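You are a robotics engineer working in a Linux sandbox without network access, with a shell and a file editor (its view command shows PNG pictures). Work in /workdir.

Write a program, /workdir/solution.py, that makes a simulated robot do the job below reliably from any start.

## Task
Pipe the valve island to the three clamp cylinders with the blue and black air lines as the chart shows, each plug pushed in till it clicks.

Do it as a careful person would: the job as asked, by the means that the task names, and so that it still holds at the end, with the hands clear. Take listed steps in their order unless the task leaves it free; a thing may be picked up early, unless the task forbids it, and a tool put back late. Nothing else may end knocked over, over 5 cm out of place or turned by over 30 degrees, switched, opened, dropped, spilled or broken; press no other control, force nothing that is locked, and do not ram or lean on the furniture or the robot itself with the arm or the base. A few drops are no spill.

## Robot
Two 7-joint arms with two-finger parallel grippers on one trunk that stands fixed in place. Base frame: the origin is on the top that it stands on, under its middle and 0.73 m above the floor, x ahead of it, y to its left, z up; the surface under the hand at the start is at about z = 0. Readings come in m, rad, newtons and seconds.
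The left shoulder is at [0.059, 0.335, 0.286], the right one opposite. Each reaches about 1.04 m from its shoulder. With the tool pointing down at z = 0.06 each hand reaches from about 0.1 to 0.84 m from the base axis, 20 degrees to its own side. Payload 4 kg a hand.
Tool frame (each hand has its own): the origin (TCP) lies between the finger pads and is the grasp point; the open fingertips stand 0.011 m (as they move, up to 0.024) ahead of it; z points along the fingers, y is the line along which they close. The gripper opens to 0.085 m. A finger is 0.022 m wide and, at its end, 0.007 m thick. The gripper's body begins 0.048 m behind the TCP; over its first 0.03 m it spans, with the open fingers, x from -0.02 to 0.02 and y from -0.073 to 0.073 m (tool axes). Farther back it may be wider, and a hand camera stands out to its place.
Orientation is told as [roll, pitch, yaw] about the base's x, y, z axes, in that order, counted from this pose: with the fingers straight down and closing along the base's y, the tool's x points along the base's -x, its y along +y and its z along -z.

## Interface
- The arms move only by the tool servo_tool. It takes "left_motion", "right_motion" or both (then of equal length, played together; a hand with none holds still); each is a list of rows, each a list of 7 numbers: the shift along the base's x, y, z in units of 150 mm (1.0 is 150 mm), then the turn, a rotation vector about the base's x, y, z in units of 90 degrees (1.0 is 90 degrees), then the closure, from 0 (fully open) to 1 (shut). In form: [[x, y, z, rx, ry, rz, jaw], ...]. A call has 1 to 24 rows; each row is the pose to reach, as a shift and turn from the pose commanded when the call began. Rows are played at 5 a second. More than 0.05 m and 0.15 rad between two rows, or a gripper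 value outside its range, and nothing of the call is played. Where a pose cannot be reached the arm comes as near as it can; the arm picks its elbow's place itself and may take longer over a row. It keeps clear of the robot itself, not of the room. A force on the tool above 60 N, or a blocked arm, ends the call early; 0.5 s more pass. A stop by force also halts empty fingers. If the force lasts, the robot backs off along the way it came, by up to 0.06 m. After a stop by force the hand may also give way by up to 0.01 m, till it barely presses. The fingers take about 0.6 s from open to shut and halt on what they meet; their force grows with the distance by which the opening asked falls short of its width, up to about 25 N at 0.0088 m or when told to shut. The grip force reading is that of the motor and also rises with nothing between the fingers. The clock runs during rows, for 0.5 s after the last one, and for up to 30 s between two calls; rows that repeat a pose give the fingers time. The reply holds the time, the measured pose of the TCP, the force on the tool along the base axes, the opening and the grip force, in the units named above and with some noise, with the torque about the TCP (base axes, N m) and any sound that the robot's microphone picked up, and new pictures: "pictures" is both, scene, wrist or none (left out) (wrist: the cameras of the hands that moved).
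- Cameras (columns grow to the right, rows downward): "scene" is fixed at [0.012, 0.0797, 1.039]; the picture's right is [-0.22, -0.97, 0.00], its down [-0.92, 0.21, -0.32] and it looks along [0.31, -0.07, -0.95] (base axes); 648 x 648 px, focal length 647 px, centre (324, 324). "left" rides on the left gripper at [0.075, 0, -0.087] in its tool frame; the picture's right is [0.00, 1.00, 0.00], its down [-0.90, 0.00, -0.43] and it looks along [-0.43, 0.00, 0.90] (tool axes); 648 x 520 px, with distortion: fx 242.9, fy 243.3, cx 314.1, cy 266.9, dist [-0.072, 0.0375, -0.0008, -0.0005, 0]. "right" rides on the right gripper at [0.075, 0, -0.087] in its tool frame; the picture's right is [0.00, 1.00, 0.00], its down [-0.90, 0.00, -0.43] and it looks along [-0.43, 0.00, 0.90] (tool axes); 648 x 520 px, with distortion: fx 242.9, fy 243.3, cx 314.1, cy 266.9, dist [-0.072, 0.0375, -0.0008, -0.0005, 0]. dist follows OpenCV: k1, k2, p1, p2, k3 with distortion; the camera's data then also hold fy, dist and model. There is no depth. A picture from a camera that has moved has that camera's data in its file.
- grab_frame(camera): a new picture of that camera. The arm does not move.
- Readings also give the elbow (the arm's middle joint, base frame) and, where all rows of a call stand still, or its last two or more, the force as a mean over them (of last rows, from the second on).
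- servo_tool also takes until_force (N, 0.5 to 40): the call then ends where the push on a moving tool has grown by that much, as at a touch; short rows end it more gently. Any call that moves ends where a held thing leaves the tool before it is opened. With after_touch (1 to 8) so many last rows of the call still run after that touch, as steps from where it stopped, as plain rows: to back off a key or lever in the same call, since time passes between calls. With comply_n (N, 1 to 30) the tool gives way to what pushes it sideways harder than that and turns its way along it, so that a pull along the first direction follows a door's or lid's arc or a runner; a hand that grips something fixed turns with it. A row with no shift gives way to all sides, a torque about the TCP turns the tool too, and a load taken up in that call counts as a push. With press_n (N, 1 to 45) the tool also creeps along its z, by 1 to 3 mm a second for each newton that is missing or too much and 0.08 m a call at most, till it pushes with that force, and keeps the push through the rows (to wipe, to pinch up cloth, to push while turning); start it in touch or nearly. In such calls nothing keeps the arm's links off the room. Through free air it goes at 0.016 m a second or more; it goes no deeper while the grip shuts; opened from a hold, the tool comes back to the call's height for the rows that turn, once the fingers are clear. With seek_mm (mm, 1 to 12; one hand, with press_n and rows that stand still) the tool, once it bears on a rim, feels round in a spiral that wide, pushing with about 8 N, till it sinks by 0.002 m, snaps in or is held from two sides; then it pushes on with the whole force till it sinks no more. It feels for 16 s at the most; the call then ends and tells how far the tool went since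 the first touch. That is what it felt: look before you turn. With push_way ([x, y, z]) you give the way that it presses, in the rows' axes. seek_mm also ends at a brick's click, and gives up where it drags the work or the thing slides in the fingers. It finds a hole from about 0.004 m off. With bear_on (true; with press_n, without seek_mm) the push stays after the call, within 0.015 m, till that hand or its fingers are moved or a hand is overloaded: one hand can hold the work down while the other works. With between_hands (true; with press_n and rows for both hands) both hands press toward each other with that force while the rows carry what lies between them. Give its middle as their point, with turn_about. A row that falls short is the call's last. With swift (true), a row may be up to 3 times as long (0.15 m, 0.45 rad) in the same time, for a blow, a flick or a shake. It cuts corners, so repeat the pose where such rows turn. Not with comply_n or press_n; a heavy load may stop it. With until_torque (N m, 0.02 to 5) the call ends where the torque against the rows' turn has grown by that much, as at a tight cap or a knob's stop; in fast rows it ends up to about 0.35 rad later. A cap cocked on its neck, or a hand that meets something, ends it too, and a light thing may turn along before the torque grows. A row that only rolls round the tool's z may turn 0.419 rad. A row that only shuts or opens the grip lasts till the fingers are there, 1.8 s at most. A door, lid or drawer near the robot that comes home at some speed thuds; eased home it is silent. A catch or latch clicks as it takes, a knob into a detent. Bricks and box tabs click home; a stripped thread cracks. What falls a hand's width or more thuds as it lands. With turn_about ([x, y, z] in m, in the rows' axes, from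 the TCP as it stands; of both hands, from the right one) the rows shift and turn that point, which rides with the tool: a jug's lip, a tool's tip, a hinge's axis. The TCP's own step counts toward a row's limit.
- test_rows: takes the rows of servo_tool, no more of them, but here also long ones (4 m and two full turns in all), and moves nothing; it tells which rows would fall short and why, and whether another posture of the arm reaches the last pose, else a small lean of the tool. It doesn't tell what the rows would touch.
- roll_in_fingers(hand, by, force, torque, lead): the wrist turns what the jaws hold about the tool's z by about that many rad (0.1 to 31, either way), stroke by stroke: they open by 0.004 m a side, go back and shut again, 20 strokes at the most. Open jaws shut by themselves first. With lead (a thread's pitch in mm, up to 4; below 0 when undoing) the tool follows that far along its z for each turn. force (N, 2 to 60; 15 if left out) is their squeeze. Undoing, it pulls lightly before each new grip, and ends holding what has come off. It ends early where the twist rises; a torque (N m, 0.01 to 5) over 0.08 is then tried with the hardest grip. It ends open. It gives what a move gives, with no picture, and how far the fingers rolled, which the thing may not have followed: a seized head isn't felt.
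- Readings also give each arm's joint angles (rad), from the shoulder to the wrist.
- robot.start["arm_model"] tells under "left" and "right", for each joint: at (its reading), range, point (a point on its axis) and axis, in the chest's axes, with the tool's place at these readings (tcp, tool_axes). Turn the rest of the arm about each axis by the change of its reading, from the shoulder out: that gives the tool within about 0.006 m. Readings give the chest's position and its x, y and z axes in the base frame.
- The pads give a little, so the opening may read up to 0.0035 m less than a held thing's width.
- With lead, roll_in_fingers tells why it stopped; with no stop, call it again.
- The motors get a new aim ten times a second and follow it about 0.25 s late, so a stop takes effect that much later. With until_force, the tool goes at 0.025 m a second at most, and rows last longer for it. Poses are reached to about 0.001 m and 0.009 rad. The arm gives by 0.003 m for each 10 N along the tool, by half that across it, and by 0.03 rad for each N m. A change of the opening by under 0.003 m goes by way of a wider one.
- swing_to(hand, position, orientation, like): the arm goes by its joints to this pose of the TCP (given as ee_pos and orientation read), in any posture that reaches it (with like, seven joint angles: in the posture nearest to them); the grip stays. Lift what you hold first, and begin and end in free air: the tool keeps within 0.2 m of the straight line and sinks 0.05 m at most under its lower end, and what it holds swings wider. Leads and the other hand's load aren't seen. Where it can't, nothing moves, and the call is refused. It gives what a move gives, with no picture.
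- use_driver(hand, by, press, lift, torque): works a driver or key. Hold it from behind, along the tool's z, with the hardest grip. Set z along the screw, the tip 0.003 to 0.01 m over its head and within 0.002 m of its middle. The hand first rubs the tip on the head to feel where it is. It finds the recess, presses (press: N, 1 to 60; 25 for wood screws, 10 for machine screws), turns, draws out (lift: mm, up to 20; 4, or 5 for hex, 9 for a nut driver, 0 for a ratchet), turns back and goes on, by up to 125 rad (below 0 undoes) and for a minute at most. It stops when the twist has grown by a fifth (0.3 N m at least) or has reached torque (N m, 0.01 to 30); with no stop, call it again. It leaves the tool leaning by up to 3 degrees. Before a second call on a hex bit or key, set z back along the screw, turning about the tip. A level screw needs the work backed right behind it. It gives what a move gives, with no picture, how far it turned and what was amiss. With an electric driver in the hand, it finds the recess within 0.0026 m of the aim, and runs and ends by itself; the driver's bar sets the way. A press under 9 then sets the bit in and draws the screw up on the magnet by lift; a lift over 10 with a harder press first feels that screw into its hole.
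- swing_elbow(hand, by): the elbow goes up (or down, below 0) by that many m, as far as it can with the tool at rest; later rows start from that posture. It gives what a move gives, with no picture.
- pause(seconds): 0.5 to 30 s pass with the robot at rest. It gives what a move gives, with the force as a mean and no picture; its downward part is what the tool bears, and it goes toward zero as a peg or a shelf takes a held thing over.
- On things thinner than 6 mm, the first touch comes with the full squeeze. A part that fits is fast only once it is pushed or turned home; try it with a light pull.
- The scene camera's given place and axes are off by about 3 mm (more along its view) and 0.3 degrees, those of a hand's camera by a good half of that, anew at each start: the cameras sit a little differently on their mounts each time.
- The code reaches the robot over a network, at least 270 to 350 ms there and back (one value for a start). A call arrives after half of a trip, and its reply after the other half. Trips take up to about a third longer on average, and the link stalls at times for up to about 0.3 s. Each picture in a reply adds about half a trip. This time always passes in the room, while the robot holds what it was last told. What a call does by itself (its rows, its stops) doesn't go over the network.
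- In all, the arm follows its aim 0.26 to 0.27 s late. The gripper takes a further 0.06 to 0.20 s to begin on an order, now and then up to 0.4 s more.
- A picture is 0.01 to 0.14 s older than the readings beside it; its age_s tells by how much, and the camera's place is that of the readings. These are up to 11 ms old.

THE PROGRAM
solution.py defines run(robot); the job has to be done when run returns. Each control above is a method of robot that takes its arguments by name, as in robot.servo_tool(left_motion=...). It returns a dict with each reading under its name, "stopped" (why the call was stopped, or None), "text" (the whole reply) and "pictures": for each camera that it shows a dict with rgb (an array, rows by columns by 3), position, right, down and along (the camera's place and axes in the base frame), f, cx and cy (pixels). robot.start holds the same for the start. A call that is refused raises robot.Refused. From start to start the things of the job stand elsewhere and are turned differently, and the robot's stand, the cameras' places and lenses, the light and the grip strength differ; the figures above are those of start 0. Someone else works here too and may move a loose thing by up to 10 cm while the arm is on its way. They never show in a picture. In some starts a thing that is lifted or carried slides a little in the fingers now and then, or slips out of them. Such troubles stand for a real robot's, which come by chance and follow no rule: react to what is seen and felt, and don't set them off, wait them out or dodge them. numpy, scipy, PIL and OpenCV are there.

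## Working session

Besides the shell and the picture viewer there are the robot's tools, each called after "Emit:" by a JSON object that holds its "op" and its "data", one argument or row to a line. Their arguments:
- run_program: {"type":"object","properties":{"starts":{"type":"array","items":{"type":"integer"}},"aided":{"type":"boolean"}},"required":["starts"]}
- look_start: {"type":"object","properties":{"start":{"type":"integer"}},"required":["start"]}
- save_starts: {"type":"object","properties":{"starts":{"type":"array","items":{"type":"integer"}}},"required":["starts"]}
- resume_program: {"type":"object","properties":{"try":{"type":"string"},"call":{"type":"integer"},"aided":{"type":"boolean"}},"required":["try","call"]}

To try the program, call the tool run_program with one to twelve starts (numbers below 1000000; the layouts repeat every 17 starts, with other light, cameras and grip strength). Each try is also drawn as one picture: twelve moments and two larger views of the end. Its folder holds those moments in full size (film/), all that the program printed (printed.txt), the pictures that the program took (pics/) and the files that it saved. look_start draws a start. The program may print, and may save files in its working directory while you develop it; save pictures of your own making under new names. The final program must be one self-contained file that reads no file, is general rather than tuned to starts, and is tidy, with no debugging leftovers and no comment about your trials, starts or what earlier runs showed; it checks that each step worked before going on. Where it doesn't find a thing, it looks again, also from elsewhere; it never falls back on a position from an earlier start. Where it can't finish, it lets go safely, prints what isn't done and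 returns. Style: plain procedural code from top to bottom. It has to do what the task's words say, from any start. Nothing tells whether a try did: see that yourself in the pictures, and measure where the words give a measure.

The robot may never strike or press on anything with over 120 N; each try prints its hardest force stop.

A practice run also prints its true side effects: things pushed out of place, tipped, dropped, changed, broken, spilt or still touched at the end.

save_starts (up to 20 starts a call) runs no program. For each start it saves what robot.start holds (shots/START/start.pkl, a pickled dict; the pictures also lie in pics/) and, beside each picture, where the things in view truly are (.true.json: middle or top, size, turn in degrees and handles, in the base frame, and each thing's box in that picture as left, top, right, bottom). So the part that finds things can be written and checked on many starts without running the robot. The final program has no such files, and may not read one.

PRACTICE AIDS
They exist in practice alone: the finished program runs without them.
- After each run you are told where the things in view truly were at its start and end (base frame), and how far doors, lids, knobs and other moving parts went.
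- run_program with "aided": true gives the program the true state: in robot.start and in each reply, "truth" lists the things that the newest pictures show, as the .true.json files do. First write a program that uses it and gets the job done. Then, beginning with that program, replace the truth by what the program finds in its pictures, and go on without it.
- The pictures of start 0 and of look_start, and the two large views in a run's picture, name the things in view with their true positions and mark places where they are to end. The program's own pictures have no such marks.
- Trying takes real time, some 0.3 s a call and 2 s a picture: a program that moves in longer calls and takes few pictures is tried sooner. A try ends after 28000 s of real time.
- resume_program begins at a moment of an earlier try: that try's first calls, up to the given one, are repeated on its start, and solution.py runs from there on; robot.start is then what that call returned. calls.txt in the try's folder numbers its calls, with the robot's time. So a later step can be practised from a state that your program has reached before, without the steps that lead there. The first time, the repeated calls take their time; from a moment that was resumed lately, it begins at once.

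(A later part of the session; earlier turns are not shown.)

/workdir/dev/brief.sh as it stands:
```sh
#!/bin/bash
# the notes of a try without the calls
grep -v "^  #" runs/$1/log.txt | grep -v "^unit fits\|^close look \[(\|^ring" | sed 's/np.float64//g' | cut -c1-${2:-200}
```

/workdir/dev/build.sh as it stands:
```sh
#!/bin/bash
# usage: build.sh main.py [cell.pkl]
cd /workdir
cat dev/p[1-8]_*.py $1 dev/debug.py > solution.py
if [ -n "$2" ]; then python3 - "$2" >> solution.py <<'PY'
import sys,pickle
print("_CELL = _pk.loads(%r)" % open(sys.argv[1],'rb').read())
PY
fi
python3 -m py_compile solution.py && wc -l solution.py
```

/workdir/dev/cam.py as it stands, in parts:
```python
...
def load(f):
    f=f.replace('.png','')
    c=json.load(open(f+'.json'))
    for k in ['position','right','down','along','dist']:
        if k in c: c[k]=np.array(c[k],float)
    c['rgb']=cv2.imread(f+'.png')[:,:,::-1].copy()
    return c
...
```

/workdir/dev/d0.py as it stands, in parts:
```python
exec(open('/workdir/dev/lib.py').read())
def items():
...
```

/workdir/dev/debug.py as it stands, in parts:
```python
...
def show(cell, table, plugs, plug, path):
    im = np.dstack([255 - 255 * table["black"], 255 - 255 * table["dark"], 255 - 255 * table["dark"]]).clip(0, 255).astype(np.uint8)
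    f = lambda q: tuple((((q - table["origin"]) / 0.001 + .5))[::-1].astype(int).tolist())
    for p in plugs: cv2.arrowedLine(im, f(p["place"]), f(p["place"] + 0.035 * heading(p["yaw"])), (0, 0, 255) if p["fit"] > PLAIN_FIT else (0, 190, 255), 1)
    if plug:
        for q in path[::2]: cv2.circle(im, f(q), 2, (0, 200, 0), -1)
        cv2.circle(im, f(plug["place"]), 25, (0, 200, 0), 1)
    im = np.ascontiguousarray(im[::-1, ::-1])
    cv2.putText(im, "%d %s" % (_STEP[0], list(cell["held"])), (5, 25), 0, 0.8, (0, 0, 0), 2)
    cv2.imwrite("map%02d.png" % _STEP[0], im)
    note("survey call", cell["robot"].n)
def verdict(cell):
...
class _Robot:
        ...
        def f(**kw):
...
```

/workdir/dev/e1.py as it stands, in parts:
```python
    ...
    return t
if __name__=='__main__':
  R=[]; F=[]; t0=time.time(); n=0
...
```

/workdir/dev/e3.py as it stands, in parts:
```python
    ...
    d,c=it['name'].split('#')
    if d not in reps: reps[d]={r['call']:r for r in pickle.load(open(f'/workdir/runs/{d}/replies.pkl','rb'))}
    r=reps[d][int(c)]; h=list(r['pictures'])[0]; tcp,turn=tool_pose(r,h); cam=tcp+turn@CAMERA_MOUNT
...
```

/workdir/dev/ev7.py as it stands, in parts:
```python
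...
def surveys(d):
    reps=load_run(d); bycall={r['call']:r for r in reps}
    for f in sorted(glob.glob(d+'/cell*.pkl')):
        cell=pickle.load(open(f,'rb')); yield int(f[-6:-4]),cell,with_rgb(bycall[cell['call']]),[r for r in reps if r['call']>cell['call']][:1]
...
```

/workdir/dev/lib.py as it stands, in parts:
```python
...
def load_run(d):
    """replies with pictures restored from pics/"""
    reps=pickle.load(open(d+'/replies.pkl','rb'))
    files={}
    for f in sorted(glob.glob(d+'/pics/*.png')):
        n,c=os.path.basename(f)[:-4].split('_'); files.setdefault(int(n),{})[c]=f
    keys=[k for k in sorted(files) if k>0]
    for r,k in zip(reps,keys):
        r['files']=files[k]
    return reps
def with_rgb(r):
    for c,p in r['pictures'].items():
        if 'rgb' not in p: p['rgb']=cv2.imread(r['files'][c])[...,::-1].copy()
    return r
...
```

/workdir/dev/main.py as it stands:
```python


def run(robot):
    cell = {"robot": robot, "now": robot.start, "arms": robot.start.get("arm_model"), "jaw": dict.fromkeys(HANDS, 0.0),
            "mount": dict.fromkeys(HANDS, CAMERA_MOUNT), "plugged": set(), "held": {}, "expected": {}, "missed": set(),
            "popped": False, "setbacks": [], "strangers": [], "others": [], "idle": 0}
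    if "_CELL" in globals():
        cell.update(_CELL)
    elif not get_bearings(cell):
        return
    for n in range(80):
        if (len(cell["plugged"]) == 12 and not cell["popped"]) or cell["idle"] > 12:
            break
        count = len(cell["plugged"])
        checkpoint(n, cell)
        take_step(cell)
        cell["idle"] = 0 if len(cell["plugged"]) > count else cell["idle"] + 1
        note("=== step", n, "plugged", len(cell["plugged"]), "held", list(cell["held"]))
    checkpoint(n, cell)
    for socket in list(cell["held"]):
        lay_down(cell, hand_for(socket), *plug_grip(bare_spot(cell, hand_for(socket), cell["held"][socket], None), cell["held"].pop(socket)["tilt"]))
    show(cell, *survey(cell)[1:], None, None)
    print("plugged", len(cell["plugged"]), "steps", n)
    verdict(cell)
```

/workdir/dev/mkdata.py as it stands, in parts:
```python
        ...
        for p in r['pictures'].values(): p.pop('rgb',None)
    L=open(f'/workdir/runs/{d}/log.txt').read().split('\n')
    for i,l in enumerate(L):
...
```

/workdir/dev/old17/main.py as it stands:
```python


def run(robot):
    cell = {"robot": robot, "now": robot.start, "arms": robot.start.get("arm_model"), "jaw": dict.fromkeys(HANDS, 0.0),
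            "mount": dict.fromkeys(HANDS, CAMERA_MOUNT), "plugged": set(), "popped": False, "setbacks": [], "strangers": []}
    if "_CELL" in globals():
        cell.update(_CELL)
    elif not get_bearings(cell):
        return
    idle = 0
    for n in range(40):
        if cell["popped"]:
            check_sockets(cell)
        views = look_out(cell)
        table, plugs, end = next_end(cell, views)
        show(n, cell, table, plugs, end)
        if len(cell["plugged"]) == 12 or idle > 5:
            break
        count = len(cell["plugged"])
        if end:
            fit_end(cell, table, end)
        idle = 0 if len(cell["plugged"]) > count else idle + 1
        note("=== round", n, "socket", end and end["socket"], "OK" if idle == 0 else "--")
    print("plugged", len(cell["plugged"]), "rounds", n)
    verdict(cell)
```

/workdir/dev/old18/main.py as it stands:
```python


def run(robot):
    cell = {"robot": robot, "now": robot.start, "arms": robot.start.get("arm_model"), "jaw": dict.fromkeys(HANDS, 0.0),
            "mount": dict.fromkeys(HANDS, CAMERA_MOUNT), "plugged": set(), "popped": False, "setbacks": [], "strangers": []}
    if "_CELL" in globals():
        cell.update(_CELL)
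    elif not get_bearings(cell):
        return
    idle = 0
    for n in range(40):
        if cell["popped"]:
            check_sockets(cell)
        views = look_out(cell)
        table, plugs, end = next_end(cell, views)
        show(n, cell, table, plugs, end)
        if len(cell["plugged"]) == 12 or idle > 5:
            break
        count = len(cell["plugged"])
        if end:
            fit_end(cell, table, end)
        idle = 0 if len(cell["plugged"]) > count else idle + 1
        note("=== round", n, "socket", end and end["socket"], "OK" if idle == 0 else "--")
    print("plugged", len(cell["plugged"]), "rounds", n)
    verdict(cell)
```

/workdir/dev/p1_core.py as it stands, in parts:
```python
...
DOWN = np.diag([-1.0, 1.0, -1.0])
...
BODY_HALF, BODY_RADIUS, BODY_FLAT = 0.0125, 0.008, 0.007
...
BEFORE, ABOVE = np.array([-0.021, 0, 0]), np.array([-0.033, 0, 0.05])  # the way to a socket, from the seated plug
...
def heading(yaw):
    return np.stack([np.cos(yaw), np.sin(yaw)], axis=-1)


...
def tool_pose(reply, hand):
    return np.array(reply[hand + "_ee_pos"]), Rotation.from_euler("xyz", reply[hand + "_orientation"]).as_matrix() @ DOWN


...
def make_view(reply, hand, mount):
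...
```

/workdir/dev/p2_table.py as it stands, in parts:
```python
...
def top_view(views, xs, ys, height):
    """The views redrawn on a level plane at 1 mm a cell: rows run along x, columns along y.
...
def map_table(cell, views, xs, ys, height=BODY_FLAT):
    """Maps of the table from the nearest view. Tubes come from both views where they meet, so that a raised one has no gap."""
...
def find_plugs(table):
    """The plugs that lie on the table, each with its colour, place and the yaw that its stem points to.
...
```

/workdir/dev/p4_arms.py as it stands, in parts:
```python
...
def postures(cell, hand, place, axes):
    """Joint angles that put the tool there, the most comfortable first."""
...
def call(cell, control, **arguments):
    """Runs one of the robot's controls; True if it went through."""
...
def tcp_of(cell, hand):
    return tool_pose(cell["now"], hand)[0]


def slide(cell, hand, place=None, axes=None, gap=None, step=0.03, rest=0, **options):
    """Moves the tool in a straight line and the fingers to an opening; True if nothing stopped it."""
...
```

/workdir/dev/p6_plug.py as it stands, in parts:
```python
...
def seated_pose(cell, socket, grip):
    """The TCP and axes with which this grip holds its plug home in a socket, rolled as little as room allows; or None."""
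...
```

View /workdir/v/a.png

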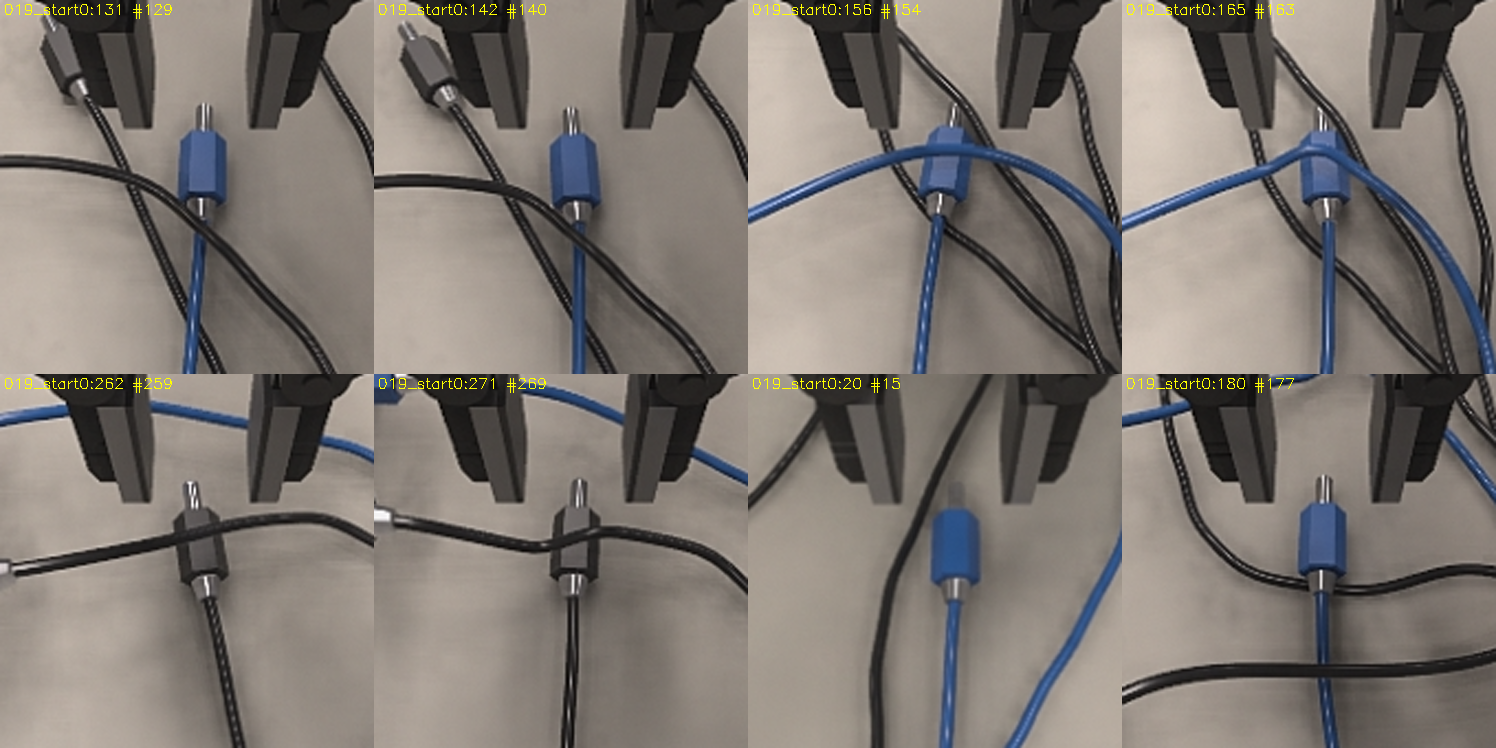

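```bash
cd /workdir && cat > dev/topv.py <<'EOF'
exec(open('/workdir/dev/lib.py').read())
import re
# usage: topv.py scale cols run:step ...   rgb top view at that step's survey, with found plugs
def survey_calls(d):
    out={}; last=None
    for l in open(d+'/log.txt'):
        if l.startswith('survey call'): last=int(l.split()[-1])
        if l.startswith('=== step'):
            if last: out[int(l.split()[2])]=last
            last=None
    if last: out[99]=last
    return out
def survey_of(d,n):
    cell=pickle.load(open(sorted(glob.glob(d+'/cell*.pkl'))[-1] if n==99 else d+'/cell%02d.pkl'%n,'rb'))
    r=with_rgb({r['call']:r for r in load_run(d)}[survey_calls(d)[n]]); cell['now']=r
    return cell,r,[make_view(r,h,cell['mount'][h]) for h in r['pictures']]
if __name__=='__main__':
  sc=float(sys.argv[1]); cols=int(sys.argv[2]); ims=[]
  for a in sys.argv[3:]:
    d,n=a.split(':'); cell,r,views=survey_of('/workdir/runs/'+d,int(n)); X,Y=cell['unit']
    xs,ys=(0.1,0.52),(Y-0.3,Y+0.6)
    x,y,layers=top_view(views,xs,ys,BODY_FLAT)
    rgb=np.where((layers[0][2]==0)[...,None],layers[0][0],layers[-1][0])
    im=cv2.resize(rgb[...,::-1].clip(0,255).astype(np.uint8),None,fx=sc,fy=sc,interpolation=cv2.INTER_CUBIC if sc>=1 else cv2.INTER_AREA)
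    table=map_table(cell,views,xs,ys); f=lambda q: tuple((((q-table['origin'])/0.001+.5)*sc)[::-1].astype(int).tolist())
    ps=[p for p in find_plugs(table) if p['fit']>0.55]
    for p in ps: cv2.arrowedLine(im,f(p['place']+0.02*heading(p['yaw'])),f(p['place']+0.04*heading(p['yaw'])),(0,0,255),1)
    im=np.ascontiguousarray(im[::-1,::-1])
    for p in ps:
        u,v=f(p['place']); cv2.putText(im,'%d'%(100*p['fit']),(im.shape[1]-u-8,im.shape[0]-v-12),0,.35,(0,0,255),1)
    cv2.putText(im,a,(3,14),0,0.5,(0,255,255),1); ims.append(im[:int(419*sc),:int(899*sc)])
  while len(ims)%cols: ims.append(ims[0]*0)
  cv2.imwrite('/workdir/v/a.png',np.vstack([np.hstack(ims[k:k+cols]) for k in range(0,len(ims),cols)]))
EOF
python3 dev/topv.py 0.85 2 019_start0:7 019_start0:11 019_start0:25 019_start0:34 019_start16:4 019_start16:6 019_start16:7 019_start16:9
```

```text
Traceback (most recent call last):
  File "/workdir/dev/topv.py", line 20, in <module>
    d,n=a.split(':'); cell,r,views=survey_of('/workdir/runs/'+d,int(n)); X,Y=cell['unit']
                                   ~~~~~~~~~^^^^^^^^^^^^^^^^^^^^^^^^^^^
  File "/workdir/dev/topv.py", line 15, in survey_of
    r=with_rgb({r['call']:r for r in load_run(d)}[survey_calls(d)[n]]); cell['now']=r
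                                                  ~~~~~~~~~~~~~~~^^^
KeyError: 7
```

View /workdir/v/a.png

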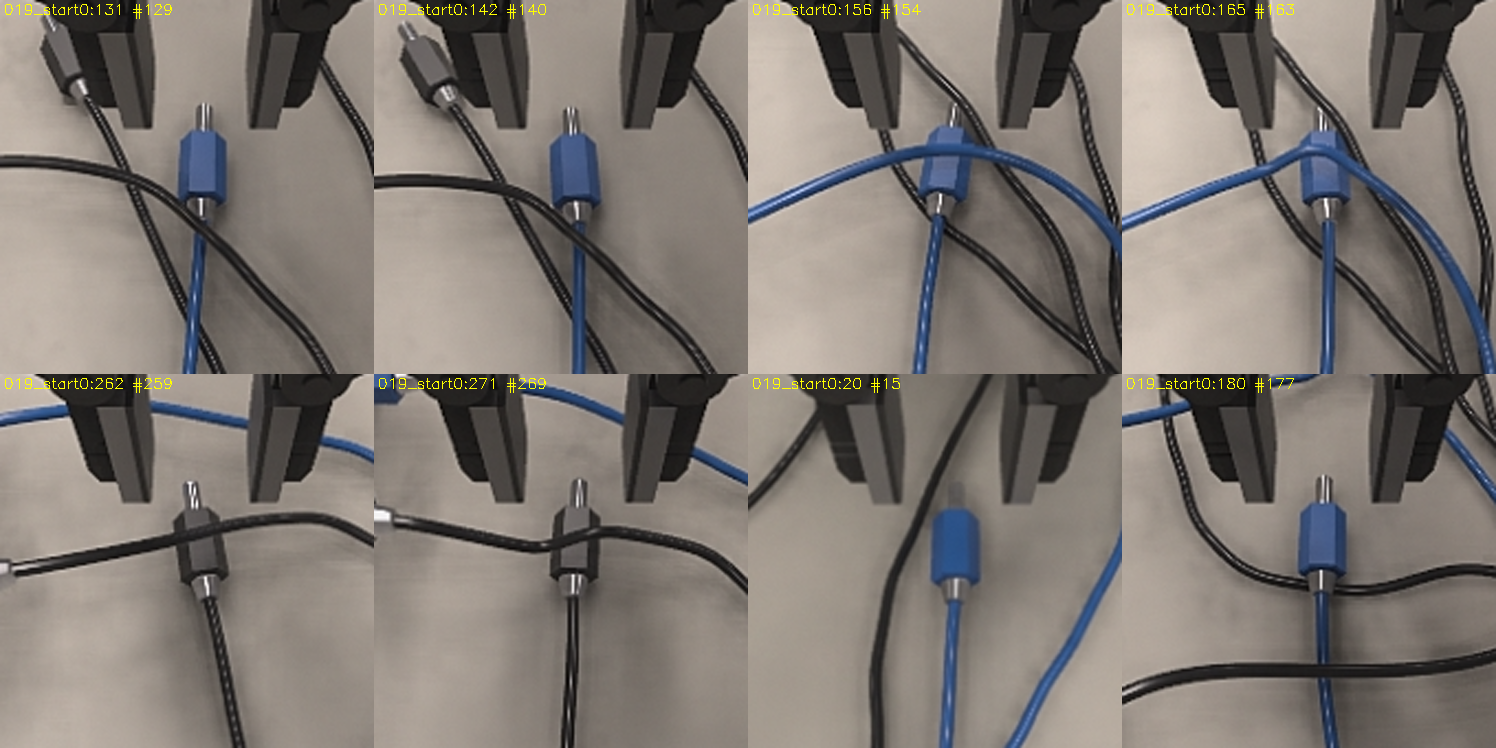

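```bash
cd /workdir && dev/brief.sh 019_start16 230 | grep "^second\|^tow\|^taut" | sed -n 2,10p; echo; dev/brief.sh 019_start14 260 | grep "^first\|^hover" | sed -n '1,2p;9,14p'; grep -n -B5 -A1 "REFUSED" runs/019_start14/log.txt | head -14 | cut -c1-200
```

```text
second end A OUT 3 True near [0.4623, 0.2064] [(0.04, [0.459, 0.197], 0.88, -34), (1.35, [0.462, 0.206], 0.45, -35), (2.0, [0.197, 0.224], 0.94, -24)]
tow [0.4591, 0.1971] to [0.4114, 0.1459] 47 cost 1.031 hand [0.1691, -0.1141, 0.2761] [0.111, -0.1765, 0.3265]
second end A OUT 3 False near [0.4114, 0.1459] [(0.19, [0.394, 0.103], 0.87, -42), (1.35, [0.411, 0.146], 0.45, -38), (1.91, [0.197, 0.224], 0.93, -23)]
taut 0.5455 False
second end A OUT 3 False near [0.4114, 0.1459] [(0.58, [0.268, 0.134], 0.83, -40), (1.35, [0.411, 0.146], 0.45, -46), (1.91, [0.197, 0.224], 0.94, -23)]
taut 0.547 False
second end A OUT 3 False near [0.4114, 0.1459] [(0.64, [0.254, 0.178], 0.87, -19), (1.35, [0.411, 0.146], 0.45, -49), (1.92, [0.196, 0.225], 0.93, -15)]
taut 0.5461 False
second end A OUT 3 False near [0.4114, 0.1459] [(0.29, [0.406, 0.073], 0.91, -39), (1.35, [0.411, 0.146], 0.45, -45), (1.91, [0.197, 0.224], 0.94, -22)]

first end [(-3.54, 'B IN', [0.462, -0.433], 0.93, ((0.0), inf, -6, -61)), (-3.35, '3', [0.414, 0.216], 0.93, ((0.0), (0.44), -10, -21)), (-3.31, 'A OUT', [0.43, -0.311], 0.93, ((0.44), (0.0), -10, -14))]
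hover right [0.462, -0.4331] -91 tilt 0 lean 0
hover left [0.3027, 0.2222] 65 tilt 0 lean 0
hover right [0.317, -0.2848] -57 tilt 0 lean 0
first end [(-3.53, 'B IN', [0.462, -0.434], 0.93, ((0.0), inf, -6, -52)), (-3.03, 'B IN', [0.414, -0.491], 0.93, ((0.0), (0.0), -16, -22)), (-2.9, 'C OUT', [0.369, -0.346], 0.92, ((0.0), (0.0), -5, -51))]
hover right [0.4622, -0.4336] -91 tilt 0 lean 0
first end [(-3.03, 'B IN', [0.462, -0.435], 0.93, ((0.0), inf, -7, -52)), (-3.02, 'B IN', [0.413, -0.491], 0.94, ((0.0), (0.0), -16, -23)), (-2.9, 'C OUT', [0.368, -0.345], 0.92, ((0.0), (0.0), -5, -53))]
hover right [0.462, -0.4345] -90 tilt 0 lean 0
57-  #34 78s (1.4) servo   l p[0.4603, 0.0311, 0.062] o[0, 0, 0] F[0.9, -0.1, 0.6] g0.0266 e0.19  
58-  #35 80s (1.4) servo   l p[0.4603, 0.0313, 0.1437] o[0, 0, 0] F[-0.3, 0.7, -0.1] g0.0266 e0.21  
59-=== step 3 plugged 1 held ['A OUT']
60-seat A OUT tilt 0 roll 0
61-  #36 83s (3.5) swing   l p[0.345, 0.0929, 0.3605] o[0, 0, 52] F[0.5, -0.1, -0.3] g0.0266 e0.29  
62:   REFUSED swing_to it found no way there; nothing moved
63:   REFUSED swing_to it found no way there; nothing moved
64-  #37 86s (2.9) swing   r p[0.3748, -0.1985, 0.1522] o[0, 0, -27] F[0.5, -0.2, 0.2] g0.0148 e-0.20  
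65:   REFUSED swing_to it found no way there; nothing moved
66:   REFUSED swing_to it found no way there; nothing moved
67-  #38 88s (1.9) swing   r p[0.3754, -0.183, 0.1535] o[0, 0, -16] F[-0.3, -0.3, -0.5] g0.0148 e-0.20  
68:   REFUSED swing_to it found no way there; nothing moved
69:   REFUSED swing_to it found no way there; nothing moved
70-lay down [0.32, -0.4032]
```

```bash
cd /workdir && python3 dev/topv.py 0.85 2 019_start0:8 019_start0:12 019_start0:26 019_start0:35 019_start16:4 019_start16:6 019_start16:7 019_start16:9 && grep -n -A4 "^hover right \[0.462" runs/019_start14/log.txt | head -8 | cut -c1-200;  grep -n -B3 -A2 "REFUSED" runs/019_start0/log.txt | head -12 | cut -c1-200
```

```text
12:hover right [0.462, -0.4331] -91 tilt 0 lean 0
13-  #7 19s (3.5) swing   r p[0.3746, -0.3815, 0.2202] o[0, 0, -50] F[0.9, 0.4, 0.3] g0.0852 e-0.46  
14-  #8 21s (1.8) swing   r p[0.3748, -0.4054, 0.1706] o[0, 0, -71] F[0.2, -0.1, 0.2] g0.0852 e-0.45  
15-=== step 0 plugged 0 held []
16-  #9 25s (2.5) swing   r p[0.3051, -0.3336, 0.3201] o[0, 0, -8] F[-0.5, 0.8, -0.2] g0.0852 e-0.49  
--
269:hover right [0.4622, -0.4336] -91 tilt 0 lean 0
270-  #156 366s (2.9) swing   r p[0.3753, -0.3813, 0.2192] o[0, 0, -47] F[-0.5, -0.6, -1.0] g0.0848 e-0.30  
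622-second end 2 B OUT True near [0.1565, -0.3522] [(0.04, [0.158, -0.343], 0.95, -15), (1.35, [0.157, -0.352], 0.45, -15)]
623-survey call 384
624-hover right [0.1578, -0.3428] -97 tilt 40 lean -10
625:   REFUSED swing_to it found no way there; nothing moved
626:   REFUSED swing_to it found no way there; nothing moved
627-  #385 958s (2.5) swing   r p[0.3, -0.2805, 0.2216] o[0, 0, -55] F[0.0, -0.9, 0.0] g0.0851 e-0.33  
628:   REFUSED swing_to it found no way there; nothing moved
629:   REFUSED swing_to it found no way there; nothing moved
630-  #386 960s (1.6) swing   r p[0.3, -0.3035, 0.1725] o[0, 0, -76] F[0.2, -0.4, -0.4] g0.0851 e-0.34  
631:   REFUSED swing_to it found no way there; nothing moved
632:   REFUSED swing_to it found no way there; nothing moved
633-=== step 41 plugged 10 held ['2']
```

View /workdir/v/a.png

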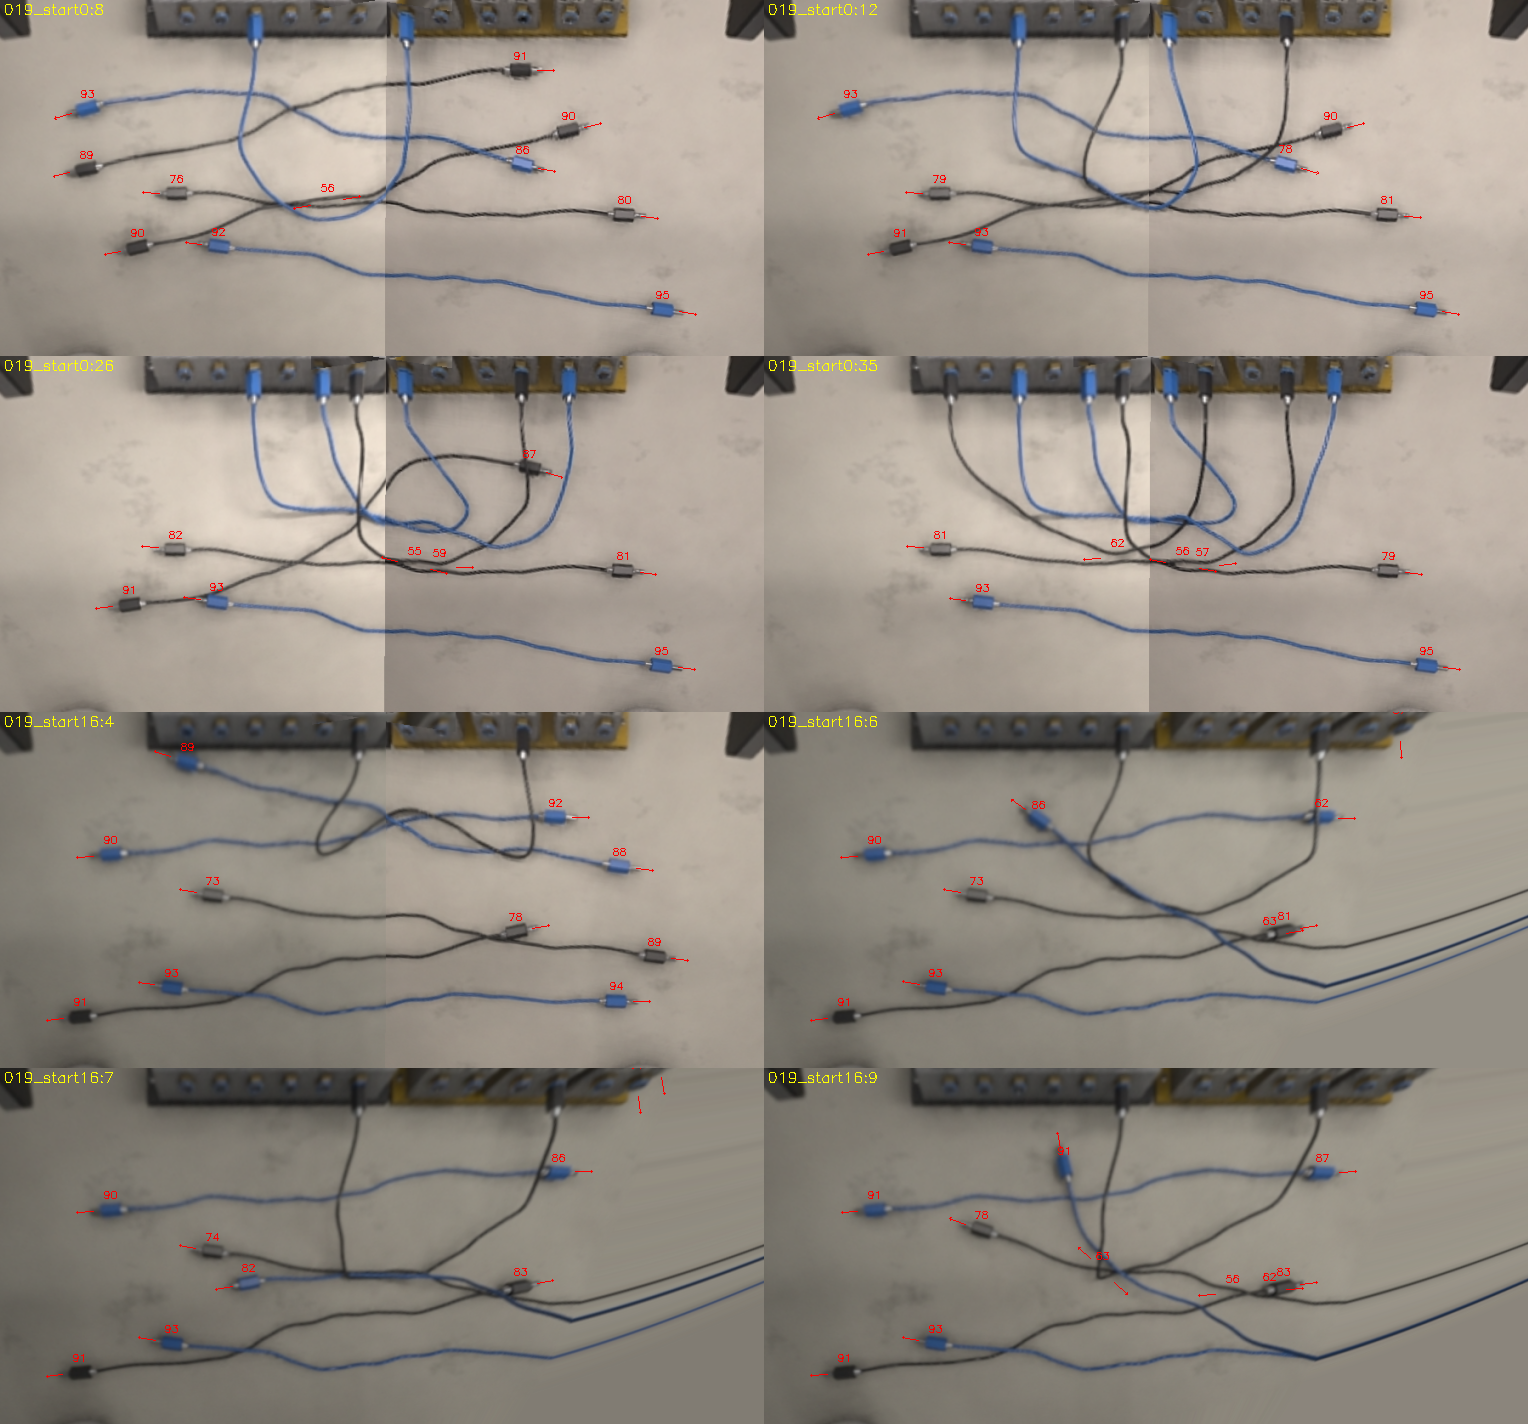

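```bash
cd /workdir && awk '/=== step 5 /,/=== step 7 /' runs/019_start16/log.txt | grep -v "^second\|^survey" | cut -c1-170 | sed -n 1,36p
```

```text
=== step 5 plugged 2 held ['A OUT']
  #54 126s (2.5) servo pic12  l p[0.3051, 0.1872, 0.3201] o[0, 0, 8] F[-0.4, 0.1, 0.1] g0.0852 e0.34  
hover left [0.3941, 0.103] 53 tilt 0 lean 0
  #55 131s (3.6) swing   l p[0.3921, 0.0997, 0.0805] o[0, 0, 53] F[-0.3, 0.6, 0.1] g0.0852 e0.21  
  #56 132s (2.2) servo pic13  l p[0.3919, 0.0999, 0.0804] o[0, 0, 53] F[0.6, -0.1, -0.8] g0.0236 e0.21  
close look [([2.3, 1.1], 0, 0.95, 0.002)]
  #57 134s (1.3) servo   l p[0.3945, 0.1008, 0.04] o[0, 0, 53] F[-0.7, 0.0, 0.8] g0.0236 e0.19  
  #58 136s (2.3) servo  {'until_force': 9} l p[0.3936, 0.1012, 0.0255] o[0, 0, 53] F[-0.1, 0.3, -0.5] g0.0236 e0.18  
  #59 137s (1.9) servo   l p[0.3934, 0.101, 0.0252] o[0, 0, 53] F[0.0, 0.1, -0.1] g0.0162 e0.19  
grip 0 0 hold [-3.5711, -0.0, 18.1939] off [-0.4321, 0.2809, -0.2158] 0.0162
  #60 139s (2.9) servo   l p[0.3928, 0.1006, 0.0952] o[0, 0, 53] F[-0.5, 0.8, -0.3] g0.0162 e0.22  
  #61 142s (7.4) swing   l p[0.3272, 0.2875, 0.3298] o[0, 0, 67] F[-0.4, 0.0, -0.8] g0.0002 e0.36 STOP stopped (left hand): the held thing left the tool; the comma {'hear
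  #62 143s (2.6) swing   l p[0.3272, 0.2875, 0.3285] o[0, 0, 67] F[-0.1, 0.2, -0.3] g0.0002 e0.35  
  #63 149s (4.7) servo  {'until_force': 3} l p[0.3633, 0.3692, 0.335] o[0, 0, 67] F[-0.2, 0.5, 0.0] g0.0002 e0.34  
taut 0.5455 False
  #64 150s (1.2) servo   l p[0.3261, 0.2866, 0.3284] o[0, 0, 67] F[-0.9, 0.1, -0.2] g0.0002 e0.36  
  #65 152s (1.9) servo   l p[0.3265, 0.2871, 0.3283] o[0, 0, 67] F[0.3, 0.1, -0.3] g0.0260 e0.35  
  #66 153s (1.3) servo   l p[0.3281, 0.2875, 0.4085] o[0, 0, 67] F[-0.1, -0.6, -0.7] g0.0260 e0.36  
=== step 6 plugged 2 held ['A OUT']
  #67 156s (2.5) swing   l p[0.3055, 0.1866, 0.3197] o[0, 0, 8] F[-0.6, 1.1, -1.0] g0.0260 e0.35  
  #68 157s (2.1) servo pic14  l p[0.3056, 0.1868, 0.3198] o[0, 0, 8] F[-0.3, 0.1, 0.3] g0.0852 e0.35  
hover left [0.2679, 0.1338] 102 tilt 0 lean 0
  #69 165s (6.0) swing   l p[0.2686, 0.1305, 0.0802] o[0, 0, 102] F[0.5, 0.3, -0.5] g0.0852 e0.23  
  #70 167s (2.8) servo pic15  l p[0.2687, 0.1303, 0.0803] o[0, 0, 102] F[1.2, 0.7, 0.2] g0.0245 e0.23  
close look [([0.5, 1.7], 1, 0.95, 0.0)]
  #71 168s (1.1) servo   l p[0.2706, 0.1329, 0.0401] o[0, 0, 103] F[-0.4, 0.6, 0.0] g0.0245 e0.20  
  #72 170s (1.3) servo  {'until_force': 9} l p[0.2678, 0.1313, 0.0247] o[0, 0, 103] F[-0.1, -0.7, 0.5] g0.0245 e0.18  
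  #73 171s (1.5) servo   l p[0.269, 0.1307, 0.025] o[0, 0, 103] F[-0.1, -0.8, 0.5] g0.0159 e0.18  
grip 0 0 hold [-4.2243, -0.0, 17.9935] off [-0.3238, -0.7813, -0.4158] 0.0159
  #74 173s (3.1) servo   l p[0.2674, 0.131, 0.0958] o[0, 0, 103] F[0.1, 0.6, 1.0] g0.0159 e0.24  
  #75 178s (10.0) swing   l p[0.3275, 0.2859, 0.3274] o[0, 0, 67] F[-1.2, 0.3, 0.2] g0.0000 e0.36 STOP stopped (left hand): the held thing left the tool; the comma {'hear
  #76 179s (2.2) swing   l p[0.3268, 0.2871, 0.3283] o[0, 0, 67] F[0.3, 0.1, 0.1] g0.0000 e0.36  
  #77 184s (4.7) servo  {'until_force': 3} l p[0.3631, 0.3709, 0.3338] o[0, 0, 67] F[-0.1, -0.4, 0.5] g0.0000 e0.34  
taut 0.547 False
  #78 186s (1.5) servo   l p[0.3266, 0.2859, 0.3303] o[0, 0, 67] F[-0.4, -0.9, -0.8] g0.0000 e0.36  
  #79 187s (1.0) servo   l p[0.3268, 0.2862, 0.3304] o[0, 0, 67] F[0.7, -0.9, -0.1] g0.0262 e0.36  
```

```bash
cd /workdir && cat > dev/probe1.py <<'EOF'


def run(robot):
    cell = {"robot": robot, "now": robot.start}
    cell.update(_CELL)
    hand, socket = "right", "A OUT"
    home, axes = seated_pose(cell, socket, cell["held"][socket])
    print("now", cell["now"]["right_joint angles"], cell["now"]["left_joint angles"], cell["now"]["left_elbow"], "goal", home + ABOVE)
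    orientation = Rotation.from_matrix(axes @ DOWN).as_euler("xyz").tolist()
    ps = postures(cell, hand, home + ABOVE, axes)
    print(np.round(ps[:3], 2), np.round(cell["arms"][hand]["range"], 2).tolist())
    back = tool_pose(cell["now"], hand); j0 = cell["now"]["right_joint angles"]
    for name, kw in [("like0", dict(like=ps[0].tolist())), ("like5", dict(like=ps[5].tolist())), ("like20", dict(like=ps[min(20, len(ps) - 1)].tolist())), ("now", dict(like=j0)), ("none", {})]:
        ok = call(cell, "swing_to", hand=hand, position=(home + ABOVE).tolist(), orientation=orientation, **kw)
        print(name, ok, cell["now"]["right_joint angles"])
        if ok:
            print("back", call(cell, "swing_to", hand=hand, position=back[0].tolist(), orientation=Rotation.from_matrix(back[1] @ DOWN).as_euler("xyz").tolist(), like=j0))
    tcp, turn = tool_pose(cell["now"], hand)
    spin = Rotation.from_matrix(axes @ turn.T).as_rotvec()
    print(robot.test_rows(right_motion=[[*map(float, np.r_[(home + ABOVE - tcp) / 0.15, spin / (np.pi / 2)] * n / 8), 1.0] for n in range(1, 9)])["text"][:600])
    print(slide(cell, hand, home + ABOVE, axes), tcp_of(cell, hand), cell["now"]["right_joint angles"])
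EOF
dev/build.sh dev/probe1.py runs/019_start14/cell04.pkl; sed -n 34,38p runs/019_start14/calls.txt | cut -c1-250
```

```text
1112 solution.py
34 78.4 s servo_tool
35 79.8 s servo_tool
36 83.3 s swing_to
37 86.1 s swing_to
38 88.2 s swing_to
```

Emit:
{"op": "resume_program", "data": {
  "try": "019_start14",
  "call": 36
}}

```text
start 14: the program ran to its end; ended at 93 s after 8 calls; force stops 0; side effects: al blue line b is still touched; picture: runs/020_start14/film.png
truly, at the start (base frame, m): blue air line middle [0.246, -0.245, 0.004]; blue air plug middle [0.243, 0.024, 0.007], turned 2.0 degrees; blue air plug middle [0.244, -0.514, 0.007], turned 179.0 degrees; black air line middle [0.234, -0.119, 0.003]; black air plug middle [0.278, 0.148, 0.007], turned -9.0 degrees; black air plug middle [0.197, -0.385, 0.007], turned 173.0 degrees; black air line middle [0.352, -0.234, 0.003]; black air plug middle [0.288, 0.027, 0.007], turned 14.0 degrees; black air plug middle [0.417, -0.496, 0.007], turned -166.0 degrees; blue air line middle [0.373, -0.083, 0.003]; blue air plug middle [0.379, 0.186, 0.007], turned -4.0 degrees; blue air plug middle [0.344, -0.351, 0.007], turned 170.0 degrees; black air line middle [0.464, -0.169, 0.003]; black air plug middle [0.464, 0.101, 0.007], turned 0.0 degrees; black air plug middle [0.464, -0.439, 0.007], turned -180.0 degrees; blue air line middle [0.424, -0.047, 0.003]
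truly, at the end (base frame, m): blue air line middle [0.246, -0.245, 0.004]; blue air plug middle [0.243, 0.024, 0.007], turned 2.0 degrees; blue air plug middle [0.244, -0.514, 0.007], turned 179.0 degrees; black air line middle [0.234, -0.119, 0.003]; black air plug middle [0.278, 0.148, 0.007], turned -9.0 degrees; black air plug middle [0.197, -0.385, 0.007], turned 173.0 degrees; black air line middle [0.352, -0.234, 0.003]; black air plug middle [0.288, 0.027, 0.007], turned 14.0 degrees; black air plug middle [0.417, -0.496, 0.007], turned -167.0 degrees; blue air line middle [0.371, -0.083, 0.003]; blue air plug middle [0.379, 0.186, 0.007], turned -4.0 degrees; blue air plug middle [0.344, -0.352, 0.007], turned 170.0 degrees; black air line middle [0.464, -0.169, 0.003]; black air plug middle [0.464, 0.101, 0.007], turned 0.0 degrees; black air plug middle [0.464, -0.439, 0.007], turned -180.0 degrees; blue air line middle [0.371, -0.068, 0.031]
now [-2.138, -0.333, -2.225, 2.176, -0.374, 0.789, 2.395] [0.874, 0.138, 0.218, 1.539, -0.031, 1.471, 1.585] [0.1007, 0.286, 0.7035] goal [ 0.4242455  -0.16771076  0.11463989]
[[ 0.09  0.52 -0.46  1.94  0.33  0.75  2.41]
 [ 0.09  0.52 -0.45  1.94  0.32  0.75  2.41]
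 [ 0.06  0.53 -0.49  1.94  0.35  0.76  2.38]] [[-3.05, 3.05], [-2.2, 2.2], [-3.05, 3.05], [0.03, 2.53], [-3.05, 3.05], [-2.04, 2.04], [-3.05, 3.05]]
like0 False [-2.138, -0.333, -2.225, 2.176, -0.374, 0.789, 2.395]
like5 False [-2.138, -0.333, -2.225, 2.176, -0.374, 0.789, 2.395]
like20 False [-2.138, -0.333, -2.225, 2.176, -0.374, 0.789, 2.395]
now True [-2.484, -0.497, -2.728, 1.946, -0.286, 0.749, 3.063]
back True
none False [-2.107, -0.351, -2.182, 2.173, -0.4, 0.803, 2.423]
every row is in reach
True [ 0.4255 -0.1694  0.1154] [-2.499, -0.497, -2.74, 1.941, -0.281, 0.756, 3.061]
```

```bash
cd /workdir && python3 - <<'EOF'
import pickle,numpy as np
np.set_printoptions(suppress=True,linewidth=170,precision=2)
for d in ('019_start14','019_start0'):
    R=pickle.load(open(f'runs/{d}/replies.pkl','rb')); n=0
    for r in R:
        if 'right' in r['pictures']:
            n+=1
            if n<27: print(r['call'],np.array(r['right_ee_pos']),np.degrees(r['right_orientation']).round().astype(int),np.array(r['right_joint angles']),round(r['right_elbow'][1],2))
    print()
EOF
```

```text
3 [ 0.44 -0.25  0.36] [  0 -34   0] [-1.6   0.34 -2.25  2.02  0.76  0.95  2.19] -0.47
5 [ 0.3  -0.33  0.32] [ 0  0 -8] [-1.6   0.44 -2.05  1.93  0.39  1.43  2.46] -0.5
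6 [ 0.3  -0.33  0.32] [ 0  0 -8] [-1.6   0.44 -2.05  1.93  0.39  1.43  2.46] -0.5
10 [ 0.31 -0.33  0.32] [ 0  0 -8] [-1.64  0.4  -2.04  1.93  0.36  1.42  2.5 ] -0.49
17 [ 0.31 -0.33  0.32] [ 0  0 -8] [-1.64  0.41 -2.04  1.93  0.36  1.42  2.5 ] -0.49
19 [ 0.43 -0.3   0.08] [ 10   0 -89] [-2.53 -0.53 -2.37  2.23 -0.89  0.49  2.44] -0.19
45 [ 0.3  -0.33  0.32] [ 0  0 -8] [-1.87  0.27 -2.1   1.93  0.24  1.37  2.7 ] -0.43
47 [ 0.32 -0.38  0.08] [  0   0 -86] [-2.71 -0.48 -2.24  2.38 -0.73  0.58  2.7 ] -0.23
62 [ 0.3  -0.33  0.32] [ 0  0 -8] [-1.71  0.35 -2.06  1.93  0.32  1.4   2.57] -0.47
64 [ 0.34 -0.39  0.08] [  0   0 -68] [-0.5   0.42 -0.38  2.31  0.35  0.46  1.78] -0.42
72 [ 0.28 -0.37  0.32] [ 0  0 -8] [ 1.14 -0.44  0.87  2.    0.33  1.44  2.63] -0.49
84 [ 0.3  -0.3   0.32] [ 0  0 -8] [ 1.11 -0.25  0.76  1.97  0.18  1.36  2.6 ] -0.42
86 [ 0.35 -0.27  0.08] [   0    0 -120] [ 0.65  0.44  0.58  2.31 -0.5   0.51  1.39] -0.23
128 [ 0.44 -0.17  0.06] [0 0 0] [ 0.35  0.6  -0.07  1.96  0.07  0.58  2.67] -0.25
140 [ 0.3  -0.33  0.32] [ 0  0 -8] [ 1.06 -0.27  0.82  1.97  0.2   1.37  2.7 ] -0.43
142 [ 0.32 -0.28  0.08] [  0   0 -57] [ 0.56  0.37  0.49  2.43 -0.42  0.42  2.43] -0.25
149 [ 0.44 -0.17  0.06] [0 0 0] [ 0.36  0.6  -0.08  1.96  0.09  0.58  2.65] -0.25
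155 [ 0.3  -0.33  0.32] [ 0  0 -8] [ 1.04 -0.27  0.81  1.97  0.2   1.36  2.71] -0.42
159 [ 0.3  -0.33  0.32] [ 0  0 -8] [ 1.11 -0.29  0.85  1.97  0.22  1.37  2.68] -0.44
163 [ 0.3  -0.33  0.32] [ 0  0 -8] [ 1.06 -0.28  0.82  1.97  0.21  1.37  2.69] -0.43
165 [ 0.41 -0.49  0.08] [  0   0 -82] [-0.04  0.56  0.54  2.04 -0.46  0.66  2.59] -0.35
217 [ 0.44 -0.29  0.06] [0 0 0] [-0.24  0.62 -0.46  2.04  0.48  0.58  2.58] -0.39
225 [ 0.3  -0.33  0.32] [ 0  0 -8] [-1.57  0.44 -2.04  1.93  0.4   1.44  2.43] -0.5
229 [ 0.31 -0.33  0.32] [ 0  0 -8] [-1.62  0.41 -2.04  1.93  0.37  1.42  2.48] -0.49
233 [ 0.3  -0.33  0.32] [ 0  0 -8] [-1.62  0.41 -2.04  1.93  0.37  1.42  2.48] -0.49
235 [ 0.31 -0.33  0.08] [  0   0 -64] [-0.48  0.41 -0.61  2.42  0.56  0.44  1.43] -0.41

3 [ 0.44 -0.15  0.36] [  0 -35   0] [-0.02 -0.08 -0.67  1.92  0.42  0.83  2.27] -0.34
5 [ 0.31 -0.23  0.32] [ 0  0 -8] [ 0.   -0.09 -0.33  1.9  -0.03  1.33  2.68] -0.34
6 [ 0.31 -0.23  0.32] [ 0  0 -8] [ 0.   -0.09 -0.33  1.9  -0.03  1.33  2.68] -0.34
8 [ 0.43 -0.33  0.08] [  0   0 -77] [-0.02  0.5  -0.03  2.07  0.03  0.56  1.76] -0.34
58 [ 0.44 -0.07  0.06] [0 0 0] [ 0.56  0.68 -0.06  1.79  0.06  0.68  2.49] -0.2
69 [ 0.31 -0.23  0.32] [ 0  0 -8] [ 0.24 -0.1  -0.12  1.91 -0.01  1.33  2.64] -0.35
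71 [ 0.32 -0.3   0.08] [  0   0 -72] [ 0.12  0.35  0.    2.42 -0.01  0.38  1.77] -0.32
78 [ 0.44 -0.07  0.06] [0 0 0] [ 0.56  0.68 -0.06  1.78  0.06  0.68  2.48] -0.19
84 [ 0.3  -0.23  0.32] [ 0  0 -8] [ 0.42 -0.1   0.04  1.91  0.    1.33  2.62] -0.35
91 [ 0.3  -0.23  0.32] [ 0  0 -8] [ 0.42 -0.1   0.04  1.91  0.    1.33  2.62] -0.35
93 [ 0.43 -0.17  0.08] [ 10  -5 -84] [0.72 0.5  0.28 2.1  0.03 0.43 1.18] -0.2
112 [ 0.44 -0.19  0.06] [ 0 -5  0] [ 0.35  0.55 -0.03  2.07  0.12  0.44  2.66] -0.26
120 [ 0.31 -0.23  0.32] [ 0  0 -8] [ 0.22 -0.1  -0.14  1.91 -0.01  1.33  2.65] -0.34
127 [ 0.31 -0.23  0.32] [ 0  0 -8] [ 0.22 -0.1  -0.14  1.91 -0.01  1.33  2.65] -0.34
129 [ 0.33 -0.18  0.08] [   0    0 -103] [ 0.43  0.41 -0.09  2.27  0.09  0.46  0.74] -0.26
138 [ 0.3  -0.23  0.32] [ 0  0 -8] [ 0.34 -0.1  -0.02  1.91 -0.    1.33  2.63] -0.35
140 [ 0.33 -0.18  0.08] [   0    0 -107] [ 0.46  0.41 -0.04  2.27  0.04  0.46  0.73] -0.26
147 [ 0.31 -0.23  0.32] [ 0  0 -8] [ 0.35 -0.1  -0.02  1.91 -0.    1.33  2.63] -0.35
152 [ 0.29 -0.24  0.32] [ 0  0 -8] [ 0.34 -0.14 -0.    1.94  0.    1.33  2.65] -0.35
154 [ 0.33 -0.09  0.08] [   0    0 -102] [ 0.74  0.48  0.    2.11 -0.01  0.55  0.63] -0.2
161 [ 0.27 -0.21  0.32] [ 0  0 -8] [ 0.73 -0.17  0.18  1.97  0.03  1.34  2.44] -0.38
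163 [ 0.32 -0.09  0.08] [  0   0 -99] [ 0.79  0.47  0.07  2.13 -0.06  0.54  0.75] -0.2
170 [ 0.33 -0.2   0.32] [ 0  0 -8] [ 0.61 -0.01  0.17  1.83  0.    1.32  2.56] -0.34
175 [ 0.33 -0.22  0.32] [ 0  0 -8] [ 0.59 -0.05  0.19  1.87  0.01  1.32  2.6 ] -0.35
177 [ 0.37 -0.01  0.08] [   0    0 -114] [ 0.61  0.64 -0.29  1.83  0.26  0.72  0.11] -0.19
220 [ 0.44 -0.24  0.06] [0 0 0] [-0.    0.59 -0.31  2.03  0.32  0.56  2.61] -0.34
```

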